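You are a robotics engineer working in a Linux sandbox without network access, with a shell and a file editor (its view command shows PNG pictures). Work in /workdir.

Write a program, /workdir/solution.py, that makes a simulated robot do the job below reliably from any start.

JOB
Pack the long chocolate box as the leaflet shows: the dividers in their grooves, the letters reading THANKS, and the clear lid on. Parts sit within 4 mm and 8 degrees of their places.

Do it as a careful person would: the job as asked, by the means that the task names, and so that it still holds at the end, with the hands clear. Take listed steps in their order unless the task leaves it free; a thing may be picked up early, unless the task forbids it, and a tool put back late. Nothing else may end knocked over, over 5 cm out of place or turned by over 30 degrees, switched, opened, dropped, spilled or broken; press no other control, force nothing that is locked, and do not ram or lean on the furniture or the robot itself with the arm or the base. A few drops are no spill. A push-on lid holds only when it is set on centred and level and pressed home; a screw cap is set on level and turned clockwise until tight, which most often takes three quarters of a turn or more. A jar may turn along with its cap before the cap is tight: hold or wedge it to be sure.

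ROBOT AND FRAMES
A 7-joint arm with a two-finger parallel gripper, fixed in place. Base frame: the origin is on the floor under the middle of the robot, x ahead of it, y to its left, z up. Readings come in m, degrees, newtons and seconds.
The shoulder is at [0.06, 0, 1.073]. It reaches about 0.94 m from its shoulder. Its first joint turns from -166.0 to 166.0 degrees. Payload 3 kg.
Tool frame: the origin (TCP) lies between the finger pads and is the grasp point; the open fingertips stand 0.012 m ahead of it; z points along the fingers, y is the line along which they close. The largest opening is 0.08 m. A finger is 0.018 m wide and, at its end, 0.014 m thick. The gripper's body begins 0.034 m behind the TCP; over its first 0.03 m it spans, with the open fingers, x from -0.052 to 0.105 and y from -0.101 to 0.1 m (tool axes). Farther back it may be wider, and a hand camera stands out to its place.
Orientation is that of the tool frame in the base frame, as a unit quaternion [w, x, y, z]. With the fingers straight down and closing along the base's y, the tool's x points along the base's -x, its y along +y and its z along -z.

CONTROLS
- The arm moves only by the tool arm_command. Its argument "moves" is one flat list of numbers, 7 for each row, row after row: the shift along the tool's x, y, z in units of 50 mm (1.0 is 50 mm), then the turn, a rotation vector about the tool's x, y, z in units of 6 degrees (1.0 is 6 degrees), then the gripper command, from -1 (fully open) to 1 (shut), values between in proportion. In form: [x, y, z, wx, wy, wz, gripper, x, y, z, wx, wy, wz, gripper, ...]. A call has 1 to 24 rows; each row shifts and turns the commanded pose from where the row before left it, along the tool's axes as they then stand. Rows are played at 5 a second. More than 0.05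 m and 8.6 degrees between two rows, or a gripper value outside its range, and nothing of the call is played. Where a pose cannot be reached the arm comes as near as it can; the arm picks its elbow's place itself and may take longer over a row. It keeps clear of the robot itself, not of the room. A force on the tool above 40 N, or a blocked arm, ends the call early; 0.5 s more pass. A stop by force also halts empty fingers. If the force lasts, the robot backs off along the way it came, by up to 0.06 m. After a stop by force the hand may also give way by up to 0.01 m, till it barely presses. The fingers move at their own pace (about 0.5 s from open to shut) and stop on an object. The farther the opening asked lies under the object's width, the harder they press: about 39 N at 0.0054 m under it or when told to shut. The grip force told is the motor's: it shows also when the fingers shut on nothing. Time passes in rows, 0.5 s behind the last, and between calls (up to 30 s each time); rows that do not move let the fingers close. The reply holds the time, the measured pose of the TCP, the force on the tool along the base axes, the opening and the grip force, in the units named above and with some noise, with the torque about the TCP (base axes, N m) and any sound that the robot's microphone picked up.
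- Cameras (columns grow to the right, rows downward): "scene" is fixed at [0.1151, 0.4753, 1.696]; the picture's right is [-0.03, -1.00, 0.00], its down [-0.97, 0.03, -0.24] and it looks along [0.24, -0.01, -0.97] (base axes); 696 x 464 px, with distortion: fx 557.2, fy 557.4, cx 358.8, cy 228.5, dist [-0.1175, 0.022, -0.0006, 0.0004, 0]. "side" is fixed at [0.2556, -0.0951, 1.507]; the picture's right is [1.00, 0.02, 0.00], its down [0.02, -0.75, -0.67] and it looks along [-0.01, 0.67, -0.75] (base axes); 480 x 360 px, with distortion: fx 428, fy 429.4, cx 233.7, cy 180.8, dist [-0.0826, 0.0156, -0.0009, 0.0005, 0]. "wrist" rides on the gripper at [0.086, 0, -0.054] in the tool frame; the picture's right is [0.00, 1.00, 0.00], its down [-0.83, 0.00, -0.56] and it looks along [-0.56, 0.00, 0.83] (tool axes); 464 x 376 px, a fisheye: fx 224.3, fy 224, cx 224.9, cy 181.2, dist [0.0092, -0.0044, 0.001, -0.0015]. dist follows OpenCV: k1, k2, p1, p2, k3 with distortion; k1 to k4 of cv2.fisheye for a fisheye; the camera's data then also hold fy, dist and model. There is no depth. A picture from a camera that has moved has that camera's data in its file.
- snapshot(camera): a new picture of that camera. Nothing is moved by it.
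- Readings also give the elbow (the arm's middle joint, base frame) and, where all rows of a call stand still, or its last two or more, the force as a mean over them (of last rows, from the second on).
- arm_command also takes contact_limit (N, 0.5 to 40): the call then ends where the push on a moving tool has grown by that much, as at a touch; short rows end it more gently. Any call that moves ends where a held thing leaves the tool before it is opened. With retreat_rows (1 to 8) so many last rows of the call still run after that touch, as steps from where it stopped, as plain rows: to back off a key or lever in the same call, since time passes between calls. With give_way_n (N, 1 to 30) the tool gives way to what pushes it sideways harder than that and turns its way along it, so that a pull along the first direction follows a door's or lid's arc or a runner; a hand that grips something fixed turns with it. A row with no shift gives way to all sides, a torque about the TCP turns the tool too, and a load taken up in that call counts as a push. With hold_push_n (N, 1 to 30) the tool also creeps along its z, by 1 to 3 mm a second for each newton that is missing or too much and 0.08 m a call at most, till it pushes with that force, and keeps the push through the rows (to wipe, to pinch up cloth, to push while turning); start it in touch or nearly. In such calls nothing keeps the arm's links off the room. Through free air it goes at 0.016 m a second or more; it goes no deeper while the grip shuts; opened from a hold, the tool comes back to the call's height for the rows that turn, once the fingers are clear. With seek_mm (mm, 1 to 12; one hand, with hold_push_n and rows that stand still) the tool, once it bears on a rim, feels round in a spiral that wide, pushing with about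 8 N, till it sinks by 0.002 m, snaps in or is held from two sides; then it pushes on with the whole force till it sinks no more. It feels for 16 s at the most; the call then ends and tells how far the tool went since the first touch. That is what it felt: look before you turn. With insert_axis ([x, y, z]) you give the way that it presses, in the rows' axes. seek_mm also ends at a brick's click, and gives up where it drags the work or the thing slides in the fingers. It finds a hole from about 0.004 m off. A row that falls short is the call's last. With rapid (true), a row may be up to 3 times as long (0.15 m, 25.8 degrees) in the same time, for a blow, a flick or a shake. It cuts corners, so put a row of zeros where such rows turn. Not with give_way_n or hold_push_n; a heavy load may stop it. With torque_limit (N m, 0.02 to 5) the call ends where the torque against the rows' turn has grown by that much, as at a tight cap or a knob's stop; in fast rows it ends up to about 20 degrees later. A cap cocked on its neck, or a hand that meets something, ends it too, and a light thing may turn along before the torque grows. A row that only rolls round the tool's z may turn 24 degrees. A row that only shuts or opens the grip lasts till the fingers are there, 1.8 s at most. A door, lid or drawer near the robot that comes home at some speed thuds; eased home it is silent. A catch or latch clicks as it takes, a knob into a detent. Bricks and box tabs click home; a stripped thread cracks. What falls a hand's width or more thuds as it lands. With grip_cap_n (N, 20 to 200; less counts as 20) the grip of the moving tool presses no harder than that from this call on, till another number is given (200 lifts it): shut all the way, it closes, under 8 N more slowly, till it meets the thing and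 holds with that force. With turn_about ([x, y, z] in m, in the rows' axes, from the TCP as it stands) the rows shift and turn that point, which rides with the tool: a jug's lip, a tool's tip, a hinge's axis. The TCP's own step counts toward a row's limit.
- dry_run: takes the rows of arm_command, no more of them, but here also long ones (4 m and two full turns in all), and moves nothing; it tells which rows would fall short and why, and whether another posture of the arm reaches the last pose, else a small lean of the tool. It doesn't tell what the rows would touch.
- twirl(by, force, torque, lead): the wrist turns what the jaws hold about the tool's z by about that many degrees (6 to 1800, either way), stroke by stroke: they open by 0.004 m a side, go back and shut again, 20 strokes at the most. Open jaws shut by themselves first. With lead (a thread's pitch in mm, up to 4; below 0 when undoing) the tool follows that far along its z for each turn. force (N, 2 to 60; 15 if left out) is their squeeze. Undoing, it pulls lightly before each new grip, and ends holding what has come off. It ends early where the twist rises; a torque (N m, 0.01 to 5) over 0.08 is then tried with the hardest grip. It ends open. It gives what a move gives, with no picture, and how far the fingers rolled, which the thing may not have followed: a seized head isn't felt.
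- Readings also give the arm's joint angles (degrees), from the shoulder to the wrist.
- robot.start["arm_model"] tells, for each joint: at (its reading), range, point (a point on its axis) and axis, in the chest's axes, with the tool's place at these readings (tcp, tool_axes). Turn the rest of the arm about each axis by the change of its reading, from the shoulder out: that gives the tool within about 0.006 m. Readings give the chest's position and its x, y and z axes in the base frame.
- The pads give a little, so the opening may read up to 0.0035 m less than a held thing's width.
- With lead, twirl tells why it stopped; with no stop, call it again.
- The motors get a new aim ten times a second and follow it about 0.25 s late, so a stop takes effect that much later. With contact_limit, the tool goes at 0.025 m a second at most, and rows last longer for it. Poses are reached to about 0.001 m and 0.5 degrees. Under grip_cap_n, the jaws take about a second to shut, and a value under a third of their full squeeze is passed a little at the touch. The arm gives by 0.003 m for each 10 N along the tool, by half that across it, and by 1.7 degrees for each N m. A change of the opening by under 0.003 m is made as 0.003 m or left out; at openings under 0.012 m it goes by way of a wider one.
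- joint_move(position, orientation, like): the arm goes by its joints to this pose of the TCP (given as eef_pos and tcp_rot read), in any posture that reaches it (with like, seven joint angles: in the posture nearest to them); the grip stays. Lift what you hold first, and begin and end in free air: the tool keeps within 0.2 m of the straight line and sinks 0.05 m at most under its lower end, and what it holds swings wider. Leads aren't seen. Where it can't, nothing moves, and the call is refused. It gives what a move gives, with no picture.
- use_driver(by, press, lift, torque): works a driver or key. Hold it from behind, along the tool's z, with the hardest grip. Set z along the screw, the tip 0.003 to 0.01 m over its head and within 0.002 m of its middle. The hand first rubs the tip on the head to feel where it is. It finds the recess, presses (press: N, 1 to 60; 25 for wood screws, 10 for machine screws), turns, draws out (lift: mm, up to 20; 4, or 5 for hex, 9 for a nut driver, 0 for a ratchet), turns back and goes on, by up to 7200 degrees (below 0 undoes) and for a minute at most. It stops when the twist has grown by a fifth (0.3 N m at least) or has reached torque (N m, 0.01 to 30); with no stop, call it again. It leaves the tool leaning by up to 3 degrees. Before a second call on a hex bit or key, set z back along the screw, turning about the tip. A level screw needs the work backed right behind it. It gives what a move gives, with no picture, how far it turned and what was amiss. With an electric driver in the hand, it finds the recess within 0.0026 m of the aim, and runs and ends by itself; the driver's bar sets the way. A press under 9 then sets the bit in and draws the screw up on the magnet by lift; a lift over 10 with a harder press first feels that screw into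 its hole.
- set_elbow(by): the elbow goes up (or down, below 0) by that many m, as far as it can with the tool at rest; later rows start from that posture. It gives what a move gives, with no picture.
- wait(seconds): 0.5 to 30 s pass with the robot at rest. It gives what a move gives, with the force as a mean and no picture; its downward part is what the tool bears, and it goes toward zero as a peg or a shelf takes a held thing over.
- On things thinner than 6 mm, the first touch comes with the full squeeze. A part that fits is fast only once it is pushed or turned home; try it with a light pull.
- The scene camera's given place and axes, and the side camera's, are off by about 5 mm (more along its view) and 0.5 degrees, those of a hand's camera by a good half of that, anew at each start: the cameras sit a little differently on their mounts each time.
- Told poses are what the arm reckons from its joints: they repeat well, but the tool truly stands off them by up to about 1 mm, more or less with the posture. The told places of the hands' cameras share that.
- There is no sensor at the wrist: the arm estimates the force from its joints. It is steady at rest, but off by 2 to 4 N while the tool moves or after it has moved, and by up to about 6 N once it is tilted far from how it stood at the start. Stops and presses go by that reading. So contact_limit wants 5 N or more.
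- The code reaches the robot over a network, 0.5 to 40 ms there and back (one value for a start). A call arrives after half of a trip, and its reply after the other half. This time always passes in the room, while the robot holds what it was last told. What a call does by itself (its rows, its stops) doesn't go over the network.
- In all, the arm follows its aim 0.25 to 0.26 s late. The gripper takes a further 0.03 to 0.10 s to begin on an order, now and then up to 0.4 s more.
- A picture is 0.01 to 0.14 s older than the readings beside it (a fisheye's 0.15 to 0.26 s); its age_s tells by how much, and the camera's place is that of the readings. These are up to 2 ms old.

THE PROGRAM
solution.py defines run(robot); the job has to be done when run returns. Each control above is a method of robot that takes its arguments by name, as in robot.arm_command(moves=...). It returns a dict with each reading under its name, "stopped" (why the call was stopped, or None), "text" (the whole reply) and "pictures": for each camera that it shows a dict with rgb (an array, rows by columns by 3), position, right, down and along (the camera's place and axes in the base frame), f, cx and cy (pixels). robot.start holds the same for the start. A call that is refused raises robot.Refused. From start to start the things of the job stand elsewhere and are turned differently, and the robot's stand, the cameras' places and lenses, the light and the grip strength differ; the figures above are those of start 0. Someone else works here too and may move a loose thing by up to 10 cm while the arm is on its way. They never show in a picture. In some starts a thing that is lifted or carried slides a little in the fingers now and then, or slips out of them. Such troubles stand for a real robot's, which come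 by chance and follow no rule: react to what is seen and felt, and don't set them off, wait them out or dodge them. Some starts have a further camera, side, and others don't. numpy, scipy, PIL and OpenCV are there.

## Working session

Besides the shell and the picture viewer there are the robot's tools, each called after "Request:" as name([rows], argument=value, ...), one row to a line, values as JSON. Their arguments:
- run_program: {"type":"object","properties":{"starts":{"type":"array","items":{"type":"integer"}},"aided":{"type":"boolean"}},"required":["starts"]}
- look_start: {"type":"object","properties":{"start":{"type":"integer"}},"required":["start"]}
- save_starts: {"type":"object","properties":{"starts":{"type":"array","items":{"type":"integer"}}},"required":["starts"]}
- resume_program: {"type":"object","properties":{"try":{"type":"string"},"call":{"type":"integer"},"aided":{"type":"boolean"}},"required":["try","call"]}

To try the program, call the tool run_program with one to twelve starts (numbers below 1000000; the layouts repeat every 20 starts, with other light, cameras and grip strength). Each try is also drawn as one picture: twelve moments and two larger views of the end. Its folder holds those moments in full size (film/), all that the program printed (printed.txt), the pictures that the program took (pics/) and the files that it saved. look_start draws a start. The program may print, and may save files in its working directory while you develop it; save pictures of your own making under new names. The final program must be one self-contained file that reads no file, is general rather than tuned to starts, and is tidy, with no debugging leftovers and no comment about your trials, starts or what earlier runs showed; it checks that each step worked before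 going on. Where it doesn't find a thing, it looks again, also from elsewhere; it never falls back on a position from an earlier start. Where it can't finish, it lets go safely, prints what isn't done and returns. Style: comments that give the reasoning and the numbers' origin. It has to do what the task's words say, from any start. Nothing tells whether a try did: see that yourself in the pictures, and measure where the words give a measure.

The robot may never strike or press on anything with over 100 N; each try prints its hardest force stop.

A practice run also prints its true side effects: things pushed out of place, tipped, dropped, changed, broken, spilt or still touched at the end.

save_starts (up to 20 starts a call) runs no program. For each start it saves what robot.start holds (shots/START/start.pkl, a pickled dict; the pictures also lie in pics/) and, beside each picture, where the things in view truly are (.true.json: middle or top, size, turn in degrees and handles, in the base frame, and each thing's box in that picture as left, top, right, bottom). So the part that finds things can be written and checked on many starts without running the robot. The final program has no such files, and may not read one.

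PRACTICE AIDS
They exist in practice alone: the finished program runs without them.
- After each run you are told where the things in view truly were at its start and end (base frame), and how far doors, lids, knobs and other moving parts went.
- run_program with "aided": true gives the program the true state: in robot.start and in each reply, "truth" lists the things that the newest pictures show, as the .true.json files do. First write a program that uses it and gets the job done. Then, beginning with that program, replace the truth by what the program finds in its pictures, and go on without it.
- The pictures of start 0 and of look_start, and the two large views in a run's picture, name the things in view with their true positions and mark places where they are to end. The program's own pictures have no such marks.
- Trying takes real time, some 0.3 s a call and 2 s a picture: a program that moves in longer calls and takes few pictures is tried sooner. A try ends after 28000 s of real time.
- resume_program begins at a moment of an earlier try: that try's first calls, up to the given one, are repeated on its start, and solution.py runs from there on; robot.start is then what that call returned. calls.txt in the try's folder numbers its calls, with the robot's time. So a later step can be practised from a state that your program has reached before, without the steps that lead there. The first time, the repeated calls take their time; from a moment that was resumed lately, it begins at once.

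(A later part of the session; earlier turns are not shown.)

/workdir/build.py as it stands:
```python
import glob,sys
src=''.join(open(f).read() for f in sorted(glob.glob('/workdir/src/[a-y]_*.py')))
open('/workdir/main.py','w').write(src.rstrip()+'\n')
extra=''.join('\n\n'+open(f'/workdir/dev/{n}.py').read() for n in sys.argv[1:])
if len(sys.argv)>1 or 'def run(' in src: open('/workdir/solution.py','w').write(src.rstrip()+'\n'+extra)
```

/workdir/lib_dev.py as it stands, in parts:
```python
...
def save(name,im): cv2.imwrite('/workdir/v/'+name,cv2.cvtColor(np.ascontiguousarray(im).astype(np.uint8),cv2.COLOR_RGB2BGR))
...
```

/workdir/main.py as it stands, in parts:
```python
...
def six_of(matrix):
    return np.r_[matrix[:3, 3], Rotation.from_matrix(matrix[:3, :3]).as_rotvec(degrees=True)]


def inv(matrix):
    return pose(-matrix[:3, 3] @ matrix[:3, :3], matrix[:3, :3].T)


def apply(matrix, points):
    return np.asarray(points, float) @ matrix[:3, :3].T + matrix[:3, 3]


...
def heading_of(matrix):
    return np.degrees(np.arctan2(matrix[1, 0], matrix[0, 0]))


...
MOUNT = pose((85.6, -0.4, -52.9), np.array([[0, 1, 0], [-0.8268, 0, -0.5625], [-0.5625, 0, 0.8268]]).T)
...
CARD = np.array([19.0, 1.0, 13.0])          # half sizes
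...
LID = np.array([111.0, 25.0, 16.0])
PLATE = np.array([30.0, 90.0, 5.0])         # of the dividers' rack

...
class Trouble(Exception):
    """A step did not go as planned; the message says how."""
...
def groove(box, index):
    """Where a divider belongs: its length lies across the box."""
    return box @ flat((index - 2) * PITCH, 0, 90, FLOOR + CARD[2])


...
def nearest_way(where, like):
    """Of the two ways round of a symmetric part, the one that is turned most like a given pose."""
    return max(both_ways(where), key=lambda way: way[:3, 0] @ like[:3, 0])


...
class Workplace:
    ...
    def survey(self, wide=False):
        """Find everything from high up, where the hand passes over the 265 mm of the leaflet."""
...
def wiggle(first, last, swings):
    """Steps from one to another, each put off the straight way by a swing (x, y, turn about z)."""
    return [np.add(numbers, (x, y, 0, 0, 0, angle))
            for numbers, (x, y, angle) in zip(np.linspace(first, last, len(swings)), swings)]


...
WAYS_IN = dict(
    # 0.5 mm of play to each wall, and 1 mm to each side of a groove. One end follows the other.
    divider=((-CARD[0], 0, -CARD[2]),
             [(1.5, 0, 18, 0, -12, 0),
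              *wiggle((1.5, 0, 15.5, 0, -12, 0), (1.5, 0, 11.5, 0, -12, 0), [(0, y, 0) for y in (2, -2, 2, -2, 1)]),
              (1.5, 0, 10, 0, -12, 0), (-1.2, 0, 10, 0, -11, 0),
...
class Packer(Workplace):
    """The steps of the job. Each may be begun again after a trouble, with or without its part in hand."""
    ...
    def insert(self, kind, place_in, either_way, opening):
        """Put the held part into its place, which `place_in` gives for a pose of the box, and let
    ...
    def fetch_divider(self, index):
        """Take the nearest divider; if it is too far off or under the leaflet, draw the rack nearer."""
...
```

```bash
cd /workdir && for s in 105 115 116 117 118 119; do echo == $s; cat runs/020_start$s/ins.txt | sed 's/moved//; s/the divider//' | paste - - | tr -s ' '; cat runs/020_start$s/printed.txt; done
```

```text
== 105
E 0 ok [-4.8 2.2 -0.8] yc -71	Bm 1 ok [ 4.1 -0.6 0.5] yc -36
B 2 ok [-5.1 0.3 0.2] yc 0	Em 3 ok [ 4. -2.5 -0.7] yc 36
E 4 ok [-4.5 2.2 0.3] yc 71	Bm 0 ok [3.7 0.4 0.3] yc -71
B 1 the arm fell short	Em 2 ok [ 4.9 -1.9 -0.3] yc 0
E 3 the arm fell short	Bm 4 there is no free way
B 0 ok [-4. 0.2 -0.7] yc -71	Em 1 ok [ 4.4 -2.5 0.3] yc -36
E 2 the arm fell short	Bm 3 okB 4 there is no free way
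Em 0 ok [ 4.3 -1.8 0.3] yc -71	E 1 ok [-4.3 3. -0.4] yc -36
Bm 2 ok [ 5.4 -0.3 -0.3] yc 0	B 3 the arm fell short
Em 4 ok [ 4.9 -2.6 -0.9] yc 71	E 0 ok [-3.8 3.2 -0.9] yc -71
Bm 1 ok [ 5. -0.5 1. ] yc -36	B 2 the arm fell short
Em 3 ok	
== 115
E 0 ok [-3.5 1.1 -0.5] yc -71	Bm 1 ok [ 5.7 -0.2 0.8] yc -35
B 2 ok [-3.5 0.5 0.2] yc 0	Em 3 ok [ 5.7 -1.6 -0.3] yc 36
E 4 ok [-3.8 1.9 0.4] yc 71	Bm 0 ok [5.2 0.5 0.6] yc -71
B 1 ok [-3.5 0.2 -0.4] yc -36	Em 2 ok [ 5.4 -1.7 -0. ] yc 0
E 3 ok [-3.3 1.8 0.3] yc 36	Bm 4 ok [ 4.6 -0.3 -0.5] yc 71
B 0 ok [-2.7 0.3 -0.2] yc -71	Em 1 ok [ 5.1 -1.7 0.4] yc -36
E 2 ok [-2.9 1.4 -0.3] yc 0	Bm 3 ok [ 5.4 -0.2 -0.6] yc 35
B 4 ok [-3.9 -0.5 0.7] yc 71	Em 0 ok [ 5.5 -2.1 0.8] yc -71
E 1 ok [-3. 1.6 -0.1] yc -36	Bm 2 ok [ 4.9 0.4 -0. ] yc 0
B 3 ok [-3.2 -0. 0.5] yc 35	Em 4 ok [ 4.5 -2.2 -0.3] yc 71
E 0 did not go in	Bm 1 ok [ 3.9 -0.1 0.3] yc -36
B 2 ok [-4.6 0.2 0.1] yc 0	Em 3 ok
== 116
E 0 ok [-4. 2.6 -0.7] yc -71	Bm 1 ok [ 4.3 -0.1 0.2] yc -36
B 2 ok [-4.6 1. -0. ] yc 0	Em 3 ok [ 4.2 -2.1 -0.3] yc 36
E 4 ok [-4.4 2.2 0.2] yc 71	Bm 0 ok [ 4.6 -0.3 0.2] yc -71
B 1 ok [-3.7 0.6 -0.8] yc -36	Em 2 ok [ 5. -1.6 -0.2] yc 0
E 3 ok [-3.8 2.2 0.7] yc 36	Bm 4 ok [ 4.9 0.7 -0.5] yc 71
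B 0 ok [-3.8 1.2 -0.3] yc -71	Em 1 ok [ 4.5 -1.7 0.1] yc -36
E 2 ok [-4.2 1.9 -0.3] yc 0	Bm 3 ok [ 4.6 -0.2 -0.3] yc 35
B 4 ok [-3.7 -0. 0.4] yc 71	Em 0 ok [ 4.9 -1.3 0.1] yc -71
E 1 ok [-3.7 2.5 -0.7] yc -36	Bm 2 did not go in
B 3 ok [-5.3 0.1 0.3] yc 35	Em 4 did not go in
E 0 ok [-5.5 1.4 -0.3] yc -71	Bm 1 ok [3.2 0.5 0.2] yc -35
B 2 ok [-4.9 0. -0. ] yc 0	Em 3 ok
== 117
E 0 did not go in	Bm 1 ok [ 4.2 0.6 -0.6] yc 36
B 2 ok [-5.7 0.3 0.2] yc 0	Em 3 ok [ 2.7 -1.2 0.2] yc -36
E 4 ok [-4.9 2.2 -0.6] yc -71	Bm 0 ok [ 3.6 0.1 -0.6] yc 71
B 1 ok [-5.1 0.4 0.8] yc 36	Em 2 ok [ 4.2 -2.1 -0.1] yc 0
E 3 ok [-4.6 1.4 -0.3] yc -35	Bm 4 ok [4.4 0.3 0.8] yc -71
B 0 did not go in	Em 1 ok [ 3.2 -1.6 -0.5] yc 35
E 2 ok [-4.4 2.6 -0.5] yc 0	Bm 3 ok [ 2.5 -0.2 0.4] yc -36
B 4 ok [-4.7 1.9 -0.9] yc -71	Em 0 ok [ 3.8 -1.7 -0.6] yc 71
E 1 ok [-5. 1.8 0.3] yc 36	Bm 2 ok [4. 0.5 0.2] yc 0
B 3 ok [-4.1 0.9 -0.4] yc -36	Em 4 ok [ 4.5 -2. 0.4] yc -71
E 0 did not go in	Bm 1 ok [ 3.8 -0.3 -0.6] yc 36
B 2 ok [-5. 0.6 0.1] yc 0	Em 3 ok
== 118
E 0 ok [-3.5 2.3 -0.5] yc -71	Bm 1 ok [5.1 0.2 0.7] yc -36
B 2 ok [-3.8 0.4 -0.1] yc 0	Em 3 ok [ 5.5 -2.4 -0.7] yc 36
E 4 ok [-3.6 1.8 0.5] yc 71	Bm 0 ok [4.7 1.2 0.9] yc -71
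B 1 ok [-3.5 0.7 -0.5] yc -36	Em 2 ok [ 5.2 -2.2 -0.2] yc 0
E 3 ok [-2.7 2.5 0.4] yc 36	Bm 4 ok [ 5.2 -1.5 -0.9] yc 71
B 0 ok [-4.2 -1.3 -0.7] yc -71	Em 1 ok [ 3.7 -1.4 -0.1] yc -36
E 2 ok [-4.8 1.8 -0.1] yc 0	Bm 3 ok [ 4.3 0.3 -0.6] yc 36
B 4 ok [-4.9 -1.4 0.7] yc 71	Em 0 ok [ 4.3 -2.3 -0.1] yc -71
E 1 ok [-4.2 2.2 -0.6] yc -36	Bm 2 ok [ 4.5 -0.6 -0.3] yc 0
B 3 ok [-4.6 0. 0.6] yc 36	Em 4 ok [ 3.3 -2.8 -0.6] yc 71
E 0 ok [-4.9 1.9 -0.7] yc -71	Bm 1 ok [ 3.7 -1.5 0.2] yc -36
B 2 ok [-4.3 0.2 0.1] yc 0	Em 3 ok
== 119
E 0 ok [-4.3 2.5 -0.3] yc -71	Bm 1 ok [4.2 0.2 0.7] yc -36
B 2 ok [-4.5 1.7 0.2] yc 0	Em 3 ok [ 4.8 -2. -0.3] yc 36
E 4 okBm 0 the part slipped out of the fingers	
```

```bash
cd /workdir && ls runs/020_start117 | head -20; sed -n 18,34p runs/020_start117/calls.txt | cut -c1-200; grep -n -i "stop\|force" runs/020_start11[567]/calls.txt | cut -c1-200 | head -20
```

```text
calls.txt
film
film.png
ins.txt
pics
printed.txt
solution.py
18 21.6 s dry_run
19 25.3 s arm_command
20 25.3 s snapshot
21 25.4 s dry_run
22 29.1 s arm_command
23 29.2 s snapshot
24 44.3 s arm_command
25 44.4 s dry_run
26 47.9 s arm_command
27 47.9 s snapshot
28 49.3 s arm_command
29 51.1 s arm_command
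30 52.9 s arm_command
31 54.2 s arm_command
32 54.3 s dry_run
33 56.2 s arm_command
34 56.3 s snapshot
```

```bash
cd /workdir && sed -n 34,42p runs/020_start117/calls.txt; python build.py snap
```

```text
34 56.3 s snapshot
35 57.7 s arm_command
36 58.6 s arm_command
37 58.7 s snapshot
38 64.3 s arm_command
39 65.3 s arm_command
40 66.7 s arm_command
41 66.8 s dry_run
42 68.9 s arm_command
```

Request:
resume_program(try="020_start117", call=38)

```text
start 117: the program ran to its end; ended at 64 s after 1 calls; force stops 0; side effects: ch divider1 is still touched; picture: runs/021_start117/film.png
truly, at the start (base frame, m): long chocolate box middle [0.375, 0.427, 0.729], turned 52.0 degrees; card divider middle [0.158, 0.615, 0.743], turned -77.0 degrees; card divider middle [0.193, 0.624, 0.743], turned -77.0 degrees; card divider middle [0.228, 0.632, 0.743], turned -77.0 degrees; card divider middle [0.263, 0.64, 0.743], turned -77.0 degrees; card divider middle [0.298, 0.649, 0.743], turned -77.0 degrees; pink letter chocolate middle [0.472, 0.329, 0.74], turned 0.0 degrees; yellow letter chocolate middle [0.435, 0.232, 0.732], turned 124.0 degrees; green letter chocolate middle [0.36, 0.539, 0.732], turned 117.0 degrees; blue letter chocolate middle [0.664, 0.439, 0.732], turned -121.0 degrees; orange letter chocolate middle [0.611, 0.47, 0.732], turned -17.0 degrees; purple letter chocolate middle [0.267, 0.489, 0.732], turned -144.0 degrees; clear chocolate box lid middle [0.442, 0.612, 0.736], turned -45.0 degrees
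truly, at the end (base frame, m): long chocolate box middle [0.375, 0.427, 0.729], turned 52.0 degrees; card divider middle [0.417, 0.489, 0.751], turned -38.0 degrees; card divider middle [0.193, 0.624, 0.743], turned -77.0 degrees; card divider middle [0.228, 0.632, 0.743], turned -77.0 degrees; card divider middle [0.263, 0.64, 0.743], turned -77.0 degrees; card divider middle [0.298, 0.648, 0.743], turned -77.0 degrees; pink letter chocolate middle [0.472, 0.329, 0.74], turned 0.0 degrees; yellow letter chocolate middle [0.435, 0.232, 0.732], turned 124.0 degrees; green letter chocolate middle [0.36, 0.539, 0.732], turned 117.0 degrees; blue letter chocolate middle [0.664, 0.439, 0.732], turned -121.0 degrees; orange letter chocolate middle [0.611, 0.47, 0.732], turned -17.0 degrees; purple letter chocolate middle [0.267, 0.489, 0.732], turned -144.0 degrees; clear chocolate box lid middle [0.442, 0.612, 0.736], turned -45.0 degrees; setting board middle [0.502, 0.368, 0.724], turned -45.0 degrees; divider rack middle [0.228, 0.632, 0.729], turned -77.0 degrees; chocolate leaflet middle [0.565, 0.707, 0.853], turned -45.0 degrees
[0.9, -1.3, 1.3] time_s: 64.3
eef_pos: [0.4164, 0.4895, 0.7601]
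tcp_rot: [0.001, 0.945, -0.326, 0.004]
force: [0.9, -1.3, 1.3]
moment: [0.11, 0.04, 0.28]
grip_width: 0.0014
gripper_force: 21.6
joint angles: [21.3, 46.0, 32.4, 110.2, -41.8, 36.2, -61.1]
elbow: [0.3008, 0.1409, 1.2421]
joints allow a turn about the tool's z of: [240.0, -160.0]
che
```

```bash
cd /workdir && ls runs/021_start117/pics; ls runs/020_start117/pics | grep png | sed -n 9,16p; python - <<'E'
from PIL import Image
import glob
fs=sorted(glob.glob('runs/020_start117/pics/*wrist.png'))
print(fs[9:12])
a=[Image.open(fs[10]),Image.open(glob.glob('runs/021_start117/pics/*wrist.png')[0])]
o=Image.new('RGB',(1400,700))
for i,im in enumerate(a):
    o.paste(im.crop((115,90,335,310)).resize((700,700),Image.BICUBIC),(700*i,0))
o.save('v/a.png')
E
```

```text
048_wrist.json
048_wrist.png
023_wrist.png
027_wrist.png
032_wrist.png
041_wrist.png
044_wrist.png
059_wrist.png
062_wrist.png
066_wrist.png
['runs/020_start117/pics/041_wrist.png', 'runs/020_start117/pics/044_wrist.png', 'runs/020_start117/pics/059_wrist.png']
```

View /workdir/v/a.png

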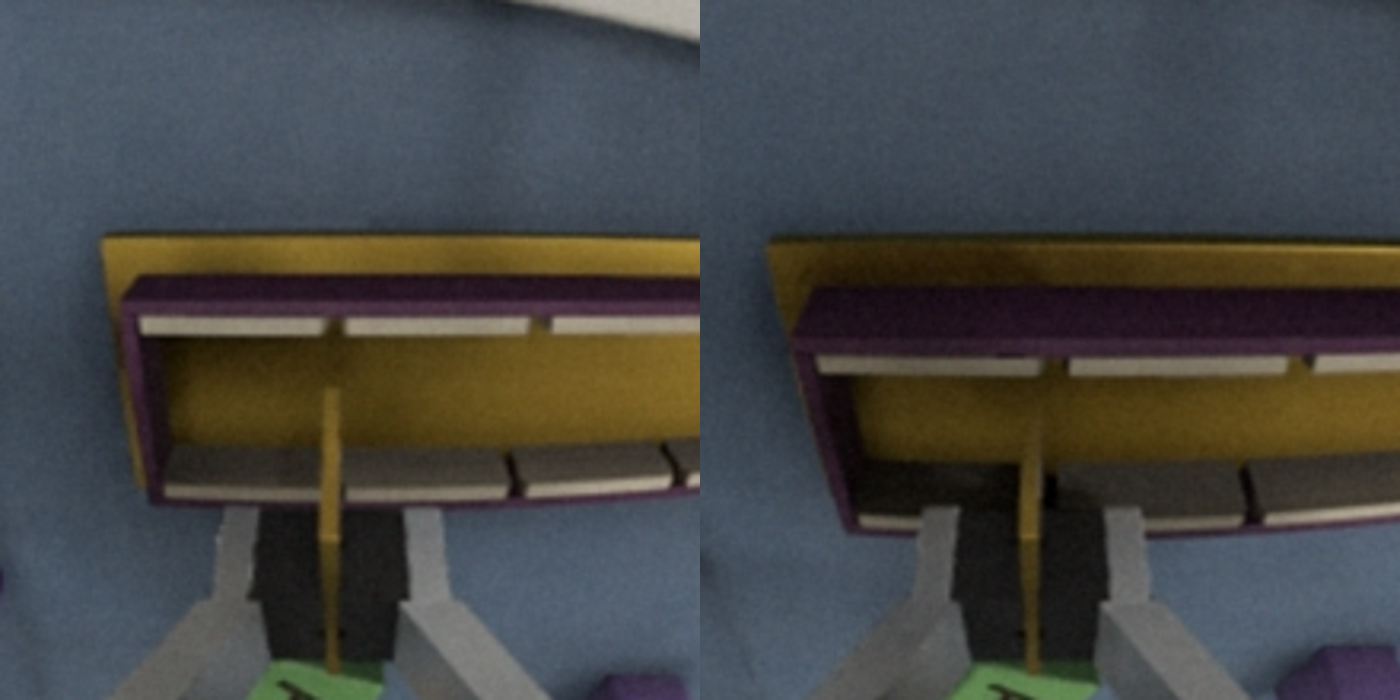

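```bash
cd /workdir && cat > dev/step.py <<'E'
def run(robot):
    np.set_printoptions(suppress=True,linewidth=200)
    p=Packer(robot); p.survey(); p.fetch_divider(2)
    head=[(1.5, 0, 18, 0, -12, 0), *wiggle((1.5, 0, 15.5, 0, -12, 0), (1.5, 0, 11.5, 0, -12, 0), [(0, y, 0) for y in (2, -2, 2, -2, 1)])]
    WAYS_IN['divider']=((-CARD[0],0,-CARD[2]),head+[(1.5,0,10,0,-12,0),(-0.8,0,10,0,-10,0),(-4.3,0,10,0,-2.5,0),(-4.3,0,8,0,-1,0),(-4,0,1,0,0,0)])
    mv=p.arm.move
    print('mount',six_of(inv(MOUNT)@p.mount).round(2))
    def move(*g,**k):
        if k.get('stride')!=2: return mv(*g,**k)
        print('grip',six_of(inv(p.hold)@inv(p.grip)).round(2),'box',p.parts['box'][:3,3].round(2),heading_of(p.parts['box']))
        for x in g[:9]:
            ok=mv(x,**k); r=robot.snapshot(camera='wrist')
            pl=nearest_way(groove(p.parts['box'],0),p.arm.tool)
            print(apply(inv(pl)@p.arm.tool@nearest_way(p.grip,np.eye(4)),(-19,0,-13)).round(1)+(19,0,13),p.arm.force,[(t['name'][:4],t['centre']) for t in r.get('truth',[]) if 'long' in t['name'] or 'divider' in t['name'] and t['centre'][2]>.745])
        raise Trouble('end')
    p.arm.move=move
    try: p.insert('divider',partial(groove,index=0),True,14)
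    except Trouble as t: print(t)
E
python build.py step
```

```text
(no output)
```

Request:
run_program(starts=[117], aided=true)

```text
start 117: the program ran to its end; ended at 62 s after 55 calls; force stops 0; side effects: ch divider1 is still touched; picture: runs/022_start117/film.png
truly, at the start (base frame, m): long chocolate box middle [0.375, 0.427, 0.729], turned 52.0 degrees; card divider middle [0.158, 0.615, 0.743], turned -77.0 degrees; card divider middle [0.193, 0.624, 0.743], turned -77.0 degrees; card divider middle [0.228, 0.632, 0.743], turned -77.0 degrees; card divider middle [0.263, 0.64, 0.743], turned -77.0 degrees; card divider middle [0.298, 0.649, 0.743], turned -77.0 degrees; pink letter chocolate middle [0.472, 0.329, 0.74], turned 0.0 degrees; yellow letter chocolate middle [0.435, 0.232, 0.732], turned 124.0 degrees; green letter chocolate middle [0.36, 0.539, 0.732], turned 117.0 degrees; blue letter chocolate middle [0.664, 0.439, 0.732], turned -121.0 degrees; orange letter chocolate middle [0.611, 0.47, 0.732], turned -17.0 degrees; purple letter chocolate middle [0.267, 0.489, 0.732], turned -144.0 degrees; clear chocolate box lid middle [0.442, 0.612, 0.736], turned -45.0 degrees
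truly, at the end (base frame, m): long chocolate box middle [0.375, 0.427, 0.729], turned 52.0 degrees; card divider middle [0.414, 0.487, 0.756], turned -38.0 degrees; card divider middle [0.192, 0.624, 0.743], turned -77.0 degrees; card divider middle [0.227, 0.632, 0.743], turned -77.0 degrees; card divider middle [0.262, 0.64, 0.743], turned -77.0 degrees; card divider middle [0.297, 0.649, 0.743], turned -77.0 degrees; pink letter chocolate middle [0.472, 0.329, 0.74], turned 0.0 degrees; yellow letter chocolate middle [0.435, 0.232, 0.732], turned 124.0 degrees; green letter chocolate middle [0.36, 0.539, 0.732], turned 117.0 degrees; blue letter chocolate middle [0.664, 0.439, 0.732], turned -121.0 degrees; orange letter chocolate middle [0.611, 0.47, 0.732], turned -17.0 degrees; purple letter chocolate middle [0.267, 0.489, 0.732], turned -144.0 degrees; clear chocolate box lid middle [0.442, 0.612, 0.736], turned -45.0 degrees; setting board middle [0.502, 0.368, 0.724], turned -45.0 degrees; divider rack middle [0.227, 0.632, 0.729], turned -77.0 degrees; chocolate leaflet middle [0.565, 0.707, 0.853], turned -45.0 degrees
mount [ 2.73 -1.68 -0.63 -0.04  0.34 -0.06]
grip [-0.62 -0.16 -6.65  0.    0.   -0.04] box [375.09 427.71   0.11] -128.342220018395
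[ 1.4  0.1 17.9] [-0.2 -0.9 -0.2] [('long', [0.375, 0.427, 0.729]), ('card', [0.417, 0.486, 0.766])]
[ 1.3  1.9 15.4] [-0.7 -1.3  0.1] [('long', [0.375, 0.427, 0.729]), ('card', [0.417, 0.487, 0.763])]
[ 1.7 -2.4 14.6] [-0.4 -0.8  0. ] [('long', [0.375, 0.427, 0.729]), ('card', [0.415, 0.484, 0.762])]
[ 1.5  2.7 12.9] [-1.  -2.   0.3] [('long', [0.375, 0.427, 0.729]), ('card', [0.418, 0.488, 0.761])]
[ 1.7 -1.6 13.1] [-0.7 -2.1  0.5] [('long', [0.375, 0.427, 0.729]), ('card', [0.415, 0.484, 0.761])]
[ 1.3  0.9 11.7] [-0.9 -2.4  0.5] [('long', [0.375, 0.427, 0.729]), ('card', [0.417, 0.486, 0.759])]
[ 1.7  0.  10.4] [-1.1 -2.1  0.9] [('long', [0.375, 0.427, 0.729]), ('card', [0.416, 0.486, 0.758])]
[-0.5 -0.3  9.4] [-0.3 -1.1  0.3] [('long', [0.375, 0.427, 0.729]), ('card', [0.415, 0.486, 0.757])]
[-4.4  0.  10.3] [ 0.1 -0.3 -1.3] [('long', [0.375, 0.427, 0.729]), ('card', [0.414, 0.487, 0.756])]
end
```

```bash
cd /workdir && cat src/c_parts.py; sed -n '/^class Model/,$p' src/b_vision.py; python - <<'E'
from PIL import Image
import glob
fs=sorted(glob.glob('runs/020_start117/pics/*wrist.png'))
a=[Image.open(fs[9])]
fs=sorted(glob.glob('runs/020_start116/pics/*wrist.png')); a.append(Image.open(fs[9]))
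o=Image.new('RGB',(1200,700))
for i,im in enumerate(a):
    o.paste(im.crop((160,170,280,310)).resize((600,700),Image.BICUBIC),(600*i,0))
o.save('v/a.png')
E
```

```text
# ---------------------------------------------------------------------------------------- parts

WORD = 'THANKS'
PITCH = 35.5            # from groove to groove
FLOOR, RIM = 4.0, 18.0  # the box's floor and the top of its walls, over the table
CARD = np.array([19.0, 1.0, 13.0])          # half sizes
LETTER = np.array([15.0, 15.0, 12.0])
LID = np.array([111.0, 25.0, 16.0])
PLATE = np.array([30.0, 90.0, 5.0])         # of the dividers' rack


def box_model():
    """A gold base, plum walls, and cream liners with the grooves between them. x is the long way."""
    edges = (outline(108, 22, RIM, 'green', 1, (20, 8)) + outline(108, 22, FLOOR, 'yellow', 1, (20, 8))
             + body_edges((115.5, 29.5, 2), 0.2, (24, 10, 0), 'yellow', (0, 0, 2)))
    blocks = [centred(115.5, 29.5, 0, FLOOR)]
    for s in (1, -1):
        blocks += [Block((-108, s * 16.5, FLOOR), (108, s * 22, RIM)),
                   Block((s * 105.5, -22, FLOOR), (s * 108, 22, RIM))]
        edges.append(((s * 105.5, -14, FLOOR), (s * 105.5, 14, FLOOR), 6, (-s, 0, 0), 'yellow'))
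        for cell in range(6):
            a, b = (cell - 3) * PITCH + 2, (cell - 2) * PITCH - 2
            edges += [((a + 2, s * 19.5, RIM), (b - 2, s * 19.5, RIM), 4, (0, -s, 0), 'light'),
                      ((a + 2, s * 16.5, RIM), (b - 2, s * 16.5, RIM), 4, (0, s, 0), 'blue')]
            if cell > 0:
                edges += [((x, s * 17.2, RIM), (x, s * 18.8, RIM), 2, (way, 0, 0), 'blue')
                          for x, way in ((a, 1), (a - 4, -1))]
    return Model(edges, blocks)


def rack_model():
    """A wooden plate with five slot frames, 36 mm apart along y."""
    edges = body_edges(PLATE, 0.3, (14, 24, 0), 'warm', (0, 0, 5))
    return Model(edges, [centred(30, 90, 0, 10)] + [centred(21.2, 2.8, 10, 18, shift(y=36 * i))
                                                    for i in range(-2, 3)])


def lid_edges():
    """Of the clear lid only two gold lines on its top and the ribbon round its middle show."""
    x, y, z = LID
    lines, ribbon = [], []
    for s in (1, -1):
        ribbon.append(((s * 4, 4 - y, z), (s * 4, y - 4, z), 10, (-s, 0, 0), 'violet'))
        for t in (1, -1):
            lines += [((t * 8, s * y, z), (t * (x - 3), s * y, z), 12, (0, -s, 0), 'yellow'),
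                      ((t * 8, s * (y - 3), z), (t * (x - 3), s * (y - 3), z), 12, (0, s, 0), 'yellow'),
                      ((t * (x - 1), s * (y - 1.8), z), (t * (x - 1), s * (y - 1.2), z), 2, (-t, 0, 0), 'yellow')]
    return lines, ribbon


def held_card_model():
    """A held divider is seen edge on. Only its near end shows for sure, down to its rounded corner."""
    x, y, z = CARD
    edges = [((x - 0.5, -0.3, 0.5 - z), (x - 0.5, 0.3, 0.5 - z), 8, (0, 0, 1), 'gold')]
    return Model(edges + [((x, s * y, 2 - z), (x, s * y, 4), 6, (0, -s, 0), 'yellow') for s in (1, -1)])


def seated_card_model():
    """A divider in the box is gold on gold; only its ends, over the walls, stand out."""
    return Model([edge for s in (1, -1) for edge in body_edges((3, 1, 6), 0, (4, 3, 8), 'gold', (s * 16, 0, 7))
                  if all(normal[2] >= 0 and s * normal[0] >= 0 for normal in edge[-2:])])


LEAN = turn(x=-27)      # the leaflet leans back from its foot, which lies along x


def leaflet_model():
    corner = [apply(LEAN, [(s * 210, 0, 3), (s * 210, 0, 290)]) for s in (1, -1)]
    edges = [((-205, 0, 0), (205, 0, 0), 40, LEAN[:3, 2], 'light'),
             (*corner[0], 25, (-1, 0, 0), 'light'), (*corner[1], 25, (1, 0, 0), 'light')]
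    return Model(edges, [Block((-210, 0, 0), (210, 3, 297), LEAN), Block((-210, 60, 0), (210, 195, 100))])


def s_curve():
    half = [(5.8, 6.6), (2.8, 8.9), (0, 9.3), (-4.2, 8.3), (-6.5, 4.7), (-4.7, 1.5), (0, 0)]
    return [half, [(-x, -y) for x, y in half]]


# The piped letters as strokes, 2.3 mm wide; x is the reader's right, y is up.
STROKES = dict(T=[[(-7, 9), (7, 9)], [(0, 9), (0, -9.5)]],
               H=[[(-7.1, 9), (-7.1, -9)], [(7.1, 9), (7.1, -9)], [(-7.1, 0), (7.1, 0)]],
               A=[[(-7.2, -9.3), (0, 8.7), (7.2, -9.3)], [(-4.5, -3.3), (4.5, -3.3)]],
               N=[[(-7.1, -9), (-7.1, 9), (7.1, -9), (7.1, 9)]],
               K=[[(-6.2, 9), (-6.2, -9)], [(-6, -1), (6.6, 9)], [(-1.8, 1.2), (7.2, -9.3)]],
               S=s_curve())
TWO_WAY = 'HNS'         # these read the same when turned half round


def segments_of(letter):
    return [(np.array(a), np.array(b)) for line in STROKES[letter] for a, b in zip(line, line[1:])]


def stroke_distance(letter, points):
    """How far points of the top face are from the middle of the nearest stroke."""
    gaps = []
    for a, b in segments_of(letter):
        share = np.clip((points - a) @ (b - a) / ((b - a) @ (b - a)), 0, 1)
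        gaps.append(np.linalg.norm(points - a - share[..., None] * (b - a), axis=-1))
    return np.min(gaps, 0)


BOX, RACK, LEAFLET = box_model(), rack_model(), leaflet_model()
LID_LINES, RIBBON = map(Model, lid_edges())
LID_MODEL = Model(sum(lid_edges(), []))
HELD_CARD, SEATED_CARD = held_card_model(), seated_card_model()


def fit_lid(view, guess, sigma, blocks=()):
    """Like fit. The gold lines leave the lid's place along them open, so the ribbon has to show too."""
    where, _ = fit(LID_LINES, [view], guess, sigma, blocks, 20)
    where, ribbon = fit(RIBBON, [view], where, (8, 0, 0, 0, 0, 0), blocks, 40)
    where, share = fit(LID_MODEL, [view], where, np.minimum(sigma, (1, 0.5, 0.5, 0.2, 0.3, 0.3)), blocks, 3)
    return where, min(share, ribbon)
class Model:
    """A part's visible edges as sample points, and the blocks that it is made of."""

    def __init__(self, edges, blocks=()):
        """An edge is (from, to, samples, the direction in which the channel grows, channel). One
        that shows only as part of the outline adds the normals of its two faces."""
        rows = [(np.add(a, np.subtract(b, a) * (i + 0.5) / count), np.subtract(b, a), rising, name,
                 faces or np.zeros((2, 3)))
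                for a, b, count, rising, name, *faces in edges for i in range(count)]
        self.points, self.along, self.rising, self.names, self.faces = map(np.array, zip(*rows))
        self.along = self.along / np.linalg.norm(self.along, axis=1, keepdims=True)
        self.blocks = list(blocks)

    def at(self, where):
        return [block.moved(where) for block in self.blocks]


def outline(x, y, z, channel, sign, counts):
    """The four edges of a level rectangle; the channel grows outward for sign 1."""
    edges = []
    for s in (1, -1):
        edges += [((2 - x, s * y, z), (x - 2, s * y, z), counts[0], (0, s * sign, 0), channel),
                  ((s * x, 2 - y, z), (s * x, y - 2, z), counts[1], (s * sign, 0, 0), channel)]
    return edges


SIGNS = np.array([(x, y, z) for x in (1, -1) for y in (1, -1) for z in (1, -1)])


def body_edges(half, inset, counts, channel, middle=(0, 0, 0)):
    """The twelve edges of a cuboid, each used where it forms the outline. Seen aslant, a rounded
    edge's outline lies inside the sharp corner: by `inset`."""
    edges, unit = [], np.eye(3)
    for i, j, k in ((0, 1, 2), (1, 2, 0), (2, 0, 1)):
        for s, t in SIGNS[:4, 1:]:
            corner = (s * unit[i] + t * unit[j]) * np.subtract(half, inset) + middle
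            length = 0.85 * unit[k] * half
            edges.append((corner - length, corner + length, counts[k], -s * unit[i] - t * unit[j], channel,
                          s * unit[i], t * unit[j]))
    return edges


PROFILE_STEP = 0.25     # px between the samples across an edge


def edge_profiles(model, view, where, blocks, reach):
    """For the model's visible points: their indices, pixels, image normals, and the slope of the
    picture along each normal, out to `reach` pixels either way."""
    points = apply(where, model.points)
    beside = apply(where, model.points + 0.8 * model.rising)
    blocks = [*blocks, *model.at(where)]
    pixels = view.project(points)
    along = view.project(apply(where, model.points + 0.1 * model.along)) - pixels
    along /= np.linalg.norm(along, axis=1, keepdims=True) + 1e-12
    normals = along[:, ::-1] * (-1, 1)
    rise = ((view.project(beside) - pixels) * normals).sum(1)
    normals *= np.sign(rise)[:, None]
    facing = np.einsum('nfk,nk->nf', model.faces, apply(inv(where), view.camera[:3, 3]) - model.points)
    shows = np.where(model.faces.any((1, 2)), facing.prod(1) < 0, view.sees(beside, blocks))
    index = np.flatnonzero(shows & view.sees(points, blocks) & (np.abs(rise) > 0.1))
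    offsets = np.arange(-reach - 1, reach + 1.01, PROFILE_STEP)
    values = np.zeros((len(index), len(offsets)))
    for name in set(model.names[index]):
        mine = model.names[index] == name
        i = index[mine]
        across = pixels[i, None] + normals[i, None] * offsets[:, None]
        for aside in (-0.7, 0, 0.7):
            values[mine] += sample(view.channel(name), across + aside * along[i, None]) / 3
    slopes = ndimage.gaussian_filter1d(values, 2.4, axis=1, order=1, mode='nearest') / PROFILE_STEP
    return index, pixels[index], normals[index], slopes[:, 4:-4]


def best_draw(slopes, jacobian, sigma, reach):
    """Of many random changes of the pose, the one that lays most points on edges."""
    strength = ndimage.gaussian_filter1d(np.clip(slopes / 12, -0.3, 1), reach / 2.5, axis=1, mode='constant')
    random, best = np.random.default_rng(0), np.zeros(len(sigma))
    for spread in (1, 0.4, 0.15):
        draws = best + random.normal(size=(1000, len(sigma))) * sigma * spread
        draws[0] = best
        columns = np.clip((draws @ jacobian.T + reach) / PROFILE_STEP + 0.5, 0, slopes.shape[1] - 1)
        scores = strength[np.arange(len(slopes)), columns.astype(int)].mean(1)
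        best = draws[np.argmax(scores - 0.002 * ((draws / sigma) ** 2).sum(1))]
    return best


def nearest_edges(slopes, reach):
    """The offset of the strongest near edge in each profile, and whether there is one."""
    offsets = np.arange(slopes.shape[1]) * PROFILE_STEP - reach
    left, middle, right = slopes[:, :-2], slopes[:, 1:-1], slopes[:, 2:]
    peaks = (middle >= left) & (middle > right) & (middle > 3)
    merit = np.where(peaks, middle * np.exp(-(offsets[1:-1] / reach) ** 2), 0)
    at = np.arange(len(slopes)), merit.argmax(1)
    vertex = (left[at] - right[at]) / np.minimum(2 * (left[at] - 2 * middle[at] + right[at]), -1e-9)
    return offsets[1:-1][at[1]] + PROFILE_STEP * np.clip(vertex, -1, 1), peaks.any(1)


def fit(model, views, guess, sigma, blocks=(), reach=8):
    """Move a model from its guessed pose until its edges lie on those of the pictures.

    sigma tells how far off the guess may be, along and about the model's axes. Returns the pose
    and the share of the visible edges that were found where the model has them.
    """
    sigma, x, share = np.add(sigma, 1e-3), np.zeros(6), 0.0
    for stage, reach in enumerate((reach, 3, 2, 1.5, 1.5)):
        slopes, jacobian, by_hue = [], [], []
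        for view in views:
            index, pixels, normals, profile = edge_profiles(model, view, guess @ step(x), blocks, reach)
            nudged = [view.project(apply(guess @ step(x + nudge), model.points[index])) for nudge in 0.01 * np.eye(6)]
            slopes.append(profile)
            jacobian.append(((nudged - pixels) * normals).sum(2).T / 0.01)
            by_hue += [name not in MIXES for name in model.names[index]]
        slopes, jacobian = np.vstack(slopes), np.vstack(jacobian)
        if len(slopes) < 6:
            return guess, 0.0
        if stage == 0:
            x = best_draw(slopes, jacobian, sigma, reach)
            continue
        # Blur makes the brighter side's hue spread, by some 0.7 px: one more unknown, lest the
        # size of an outline be mistaken for its distance.
        jacobian, spread, start = np.column_stack([jacobian, by_hue]), np.r_[sigma, 0.7], np.r_[x, 0]
        offsets, found = nearest_edges(slopes, reach)
        change = np.zeros(7)
        for _ in range(6):      # least squares with Cauchy weights; an edge is good to 0.5 px
            misses = offsets - jacobian @ change
            weights = found / (1 + (3 * misses / reach) ** 2) / 0.5 ** 2
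            change = np.linalg.solve(jacobian.T * weights @ jacobian + np.diag(spread ** -2),
                                     jacobian.T @ (weights * offsets) - start / spread ** 2)
        x = x + change[:6]
        share = np.mean(found & (np.abs(misses) < 0.9))
    return guess @ step(x), share


def fit_mount(model, views, sightings, guess):
    """The camera's mount and a level model's pose that best explain where each view alone has it."""
    points = [model.points[view.sees(apply(seen, model.points))][::5] for view, seen in zip(views, sightings)]
    pixels = [view.project(apply(seen, own)) for view, seen, own in zip(views, sightings, points)]
    # The mount is told to some 3 mm and 0.3 degrees, and the table's height is known.
    sigma = np.array([3, 3, 3, 0.3, 0.3, 0.3, 10, 10, 0.5, 0.05, 0.05, 2])

    def misses(x):
        mount, where = MOUNT @ step(x[:6]), guess @ step(x[6:])
        # The arm's own errors shift all points of a view alike, so each counts for little.
        return np.concatenate([(view.project(apply(where, own), view.tool @ mount) - seen).ravel() / 3
                               for view, own, seen in zip(views, points, pixels)] + [x / sigma])
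    x = least_squares(misses, np.zeros(12), loss='soft_l1').x
    return MOUNT @ step(x[:6]), guess @ step(x[6:])
```

View /workdir/v/a.png

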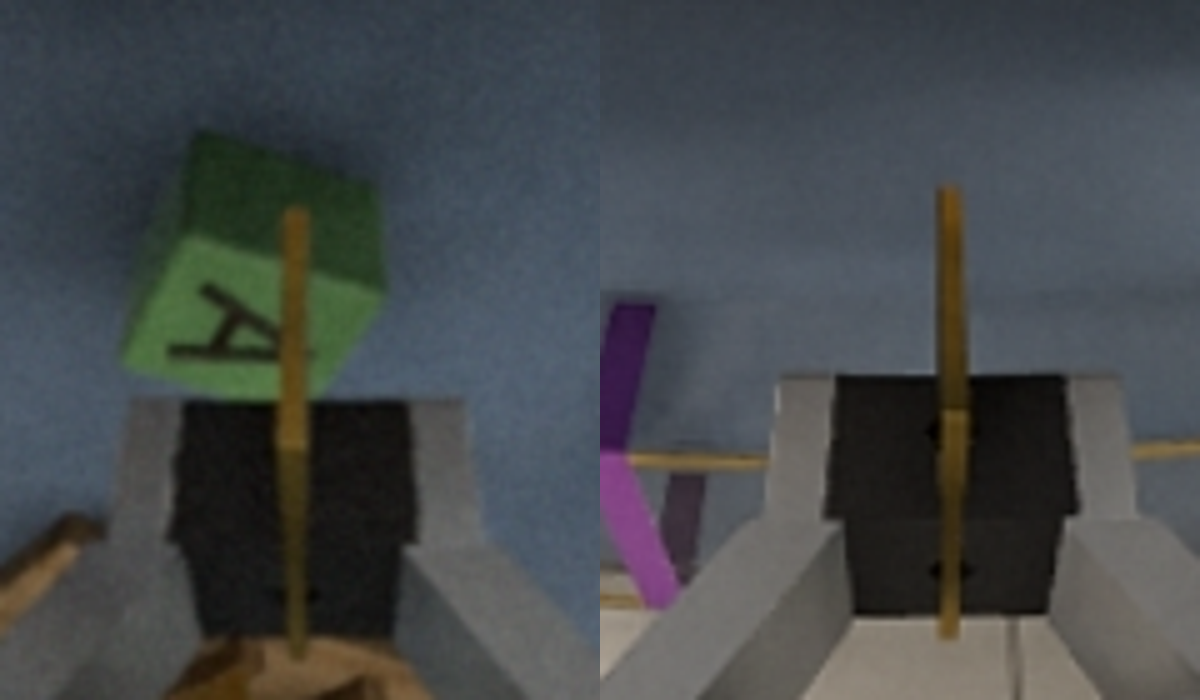

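```bash
cd /workdir && sed -n '1,/^class Model/p' src/b_vision.py; cat src/a_geometry.py | grep -n "^def \|^class \|^[A-Z_]* =\|^import\|^from"
```

```text
# ------------------------------------------------------------------------------------- pictures

# The wrist camera in the tool frame, as told; the true mount is a few mm off (see calibrate).
MOUNT = pose((85.6, -0.4, -52.9), np.array([[0, 1, 0], [-0.8268, 0, -0.5625], [-0.5625, 0, 0.8268]]).T)

# Colours as (log red/green, log blue/green), once the picture is balanced so that the table top
# has TABLE_RGB. Shadows and exposure leave such ratios alone.
TABLE_RGB = np.array([95.0, 115.0, 145.0])
HUES = dict(table=(-0.19, 0.23), white=(-0.02, 0.03), gold=(0.18, -0.88), wood=(0.24, -0.35),
            plum=(0.45, 0.3), ribbon=(0.55, 0.75), T=(0.4, 0.21), H=(0.09, -0.68),
            A=(-0.3, -0.36), N=(-0.33, 0.32), K=(0.42, -0.46), S=(0.19, 0.42))
# Mixes of red, green and blue that bring out the edges between the parts' colours.
MIXES = dict(light=(0.33, 0.34, 0.33), blue=(0, 0, 1), green=(0, 1, 0), yellow=(0.4, 0.4, -0.8),
             gold=(0, 0.65, -1), warm=(0.6, 0, -0.6), violet=(0.5, -1, 0.5))


def hand_blocks(opening):
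    """The fingers and the hand's body in the tool frame."""
    blocks = [Block((-28, -102, -100), (28, 102, -34))]
    for side in (1, -1):
        pad = opening / 2
        blocks += [Block((-9.5, side * pad, -8), (9.5, side * (pad + 14), 12)),
                   Block((-10.5, side * (pad + 3), -20), (10.5, side * (pad + 21), -8)),
                   Block((-11.5, side * (pad + 8), -34), (11.5, side * (pad + 28), -20))]
    return blocks


class View:
    """A picture of the wrist camera, with the tool's pose at that moment."""

    def __init__(self, picture, opening, mount, gain):
        axes = np.column_stack([picture[name] for name in ('right', 'down', 'along')])
        told = pose(np.multiply(picture['position'], 1000) - (0, 0, TABLE_HEIGHT),
                    Rotation.from_matrix(axes).as_matrix())
        self.tool = told @ inv(MOUNT)
        self.mount = mount
        self.picture = picture
        self.hand = [block.moved(self.tool) for block in hand_blocks(opening)]
        self.balance(gain)

    def balance(self, gain):
        self.rgb = (self.picture['rgb'] * gain).astype(np.float32)
        logs = np.log(cv2.GaussianBlur(self.rgb, (0, 0), 0.7) + 4)
        self.hue = logs[..., [0, 2]] - logs[..., [1]]
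        self.channels = {}

    @property
    def camera(self):
        return self.tool @ self.mount

    def project(self, points, camera=None):
        """Pixels of points, by the fisheye model."""
        local = apply(inv(self.camera if camera is None else camera), points)
        off_axis = np.hypot(local[..., 0], local[..., 1]) + 1e-9
        angle = np.arctan2(off_axis, local[..., 2])
        lens = self.picture
        scale = angle * np.polyval([*lens['dist'][::-1], 1], angle ** 2) / off_axis
        return local[..., :2] * scale[..., None] * (lens['f'], lens['fy']) + (lens['cx'], lens['cy'])

    def sees(self, points, blocks=()):
        """Which points are in the picture, and hidden neither by the hand nor by the blocks."""
        pixels = self.project(points)
        size = np.array(self.rgb.shape[1::-1])
        seen = ((pixels > 4) & (pixels < size - 5)).all(-1)
        seen &= np.linalg.norm(pixels - size / 2, axis=-1) < 225      # the lens's round field
        for block in [*self.hand, *blocks]:
            seen[seen] = ~block.hides(points[seen], self.camera[:3, 3])
        return seen

    def channel(self, name):
        """A grey picture: a mix of the colours, or for a letter how far (in percent) the hue has
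        gone from that of the table or board towards the letter's."""
        if name not in self.channels:
            if name in MIXES:
                image = self.rgb @ np.float32(MIXES[name])
            else:
                ways = [np.subtract(HUES[name], HUES[ground]) for ground in ('table', 'white')]
                offset = self.hue - HUES[name]
                image = 100 + 100 * np.min([offset @ way / (way @ way) for way in ways], 0)
                aside = np.min([np.abs(offset @ (way[1], -way[0])) / np.linalg.norm(way) for way in ways], 0)
                image = np.clip(image, -20, 110) * (1 - ramp(aside, 0.14, 0.3))
            self.channels[name] = image.astype(np.float32)
        return self.channels[name]


def ramp(values, low, high):
    return np.clip((values - low) / (high - low), 0, 1)


def sample(image, pixels):
    """The image's values at a two-dimensional array of pixels."""
    return cv2.remap(image, pixels.astype(np.float32), None, cv2.INTER_LINEAR,
                     borderMode=cv2.BORDER_REPLICATE)


# --------------------------------------------------------------------------------- edge fitting

class Model:
10:import copy
11:from contextlib import suppress
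12:from functools import lru_cache, partial
13:from itertools import product
15:import cv2
16:import numpy as np
17:from scipy import ndimage
18:from scipy.optimize import least_squares
19:from scipy.spatial.transform import Rotation
23:TABLE_HEIGHT = 720.0    # nominal; every close fit measures the height of its part again
24:SHOULDER = np.array([60.0, 0.0, 1073.0 - TABLE_HEIGHT])
27:def pose(position=(0, 0, 0), axes=np.eye(3)):
33:def shift(x=0.0, y=0.0, z=0.0):
37:def turn(x=0.0, y=0.0, z=0.0):
42:def step(six):
47:def six_of(matrix):
51:def inv(matrix):
55:def apply(matrix, points):
59:def flat(x, y, heading, z=0.0):
64:def heading_of(matrix):
68:def tilt_of(matrix):
72:def levelled(matrix):
76:def raised(matrix, height):
80:def wrap(angle):
84:def distance(a, b):
88:def azimuth(point):
93:DOWN = turn(x=180)      # turns a level frame into that of a tool that points down, same x
96:class Block:
132:def centred(x, y, bottom, top, frame=np.eye(4)):
```

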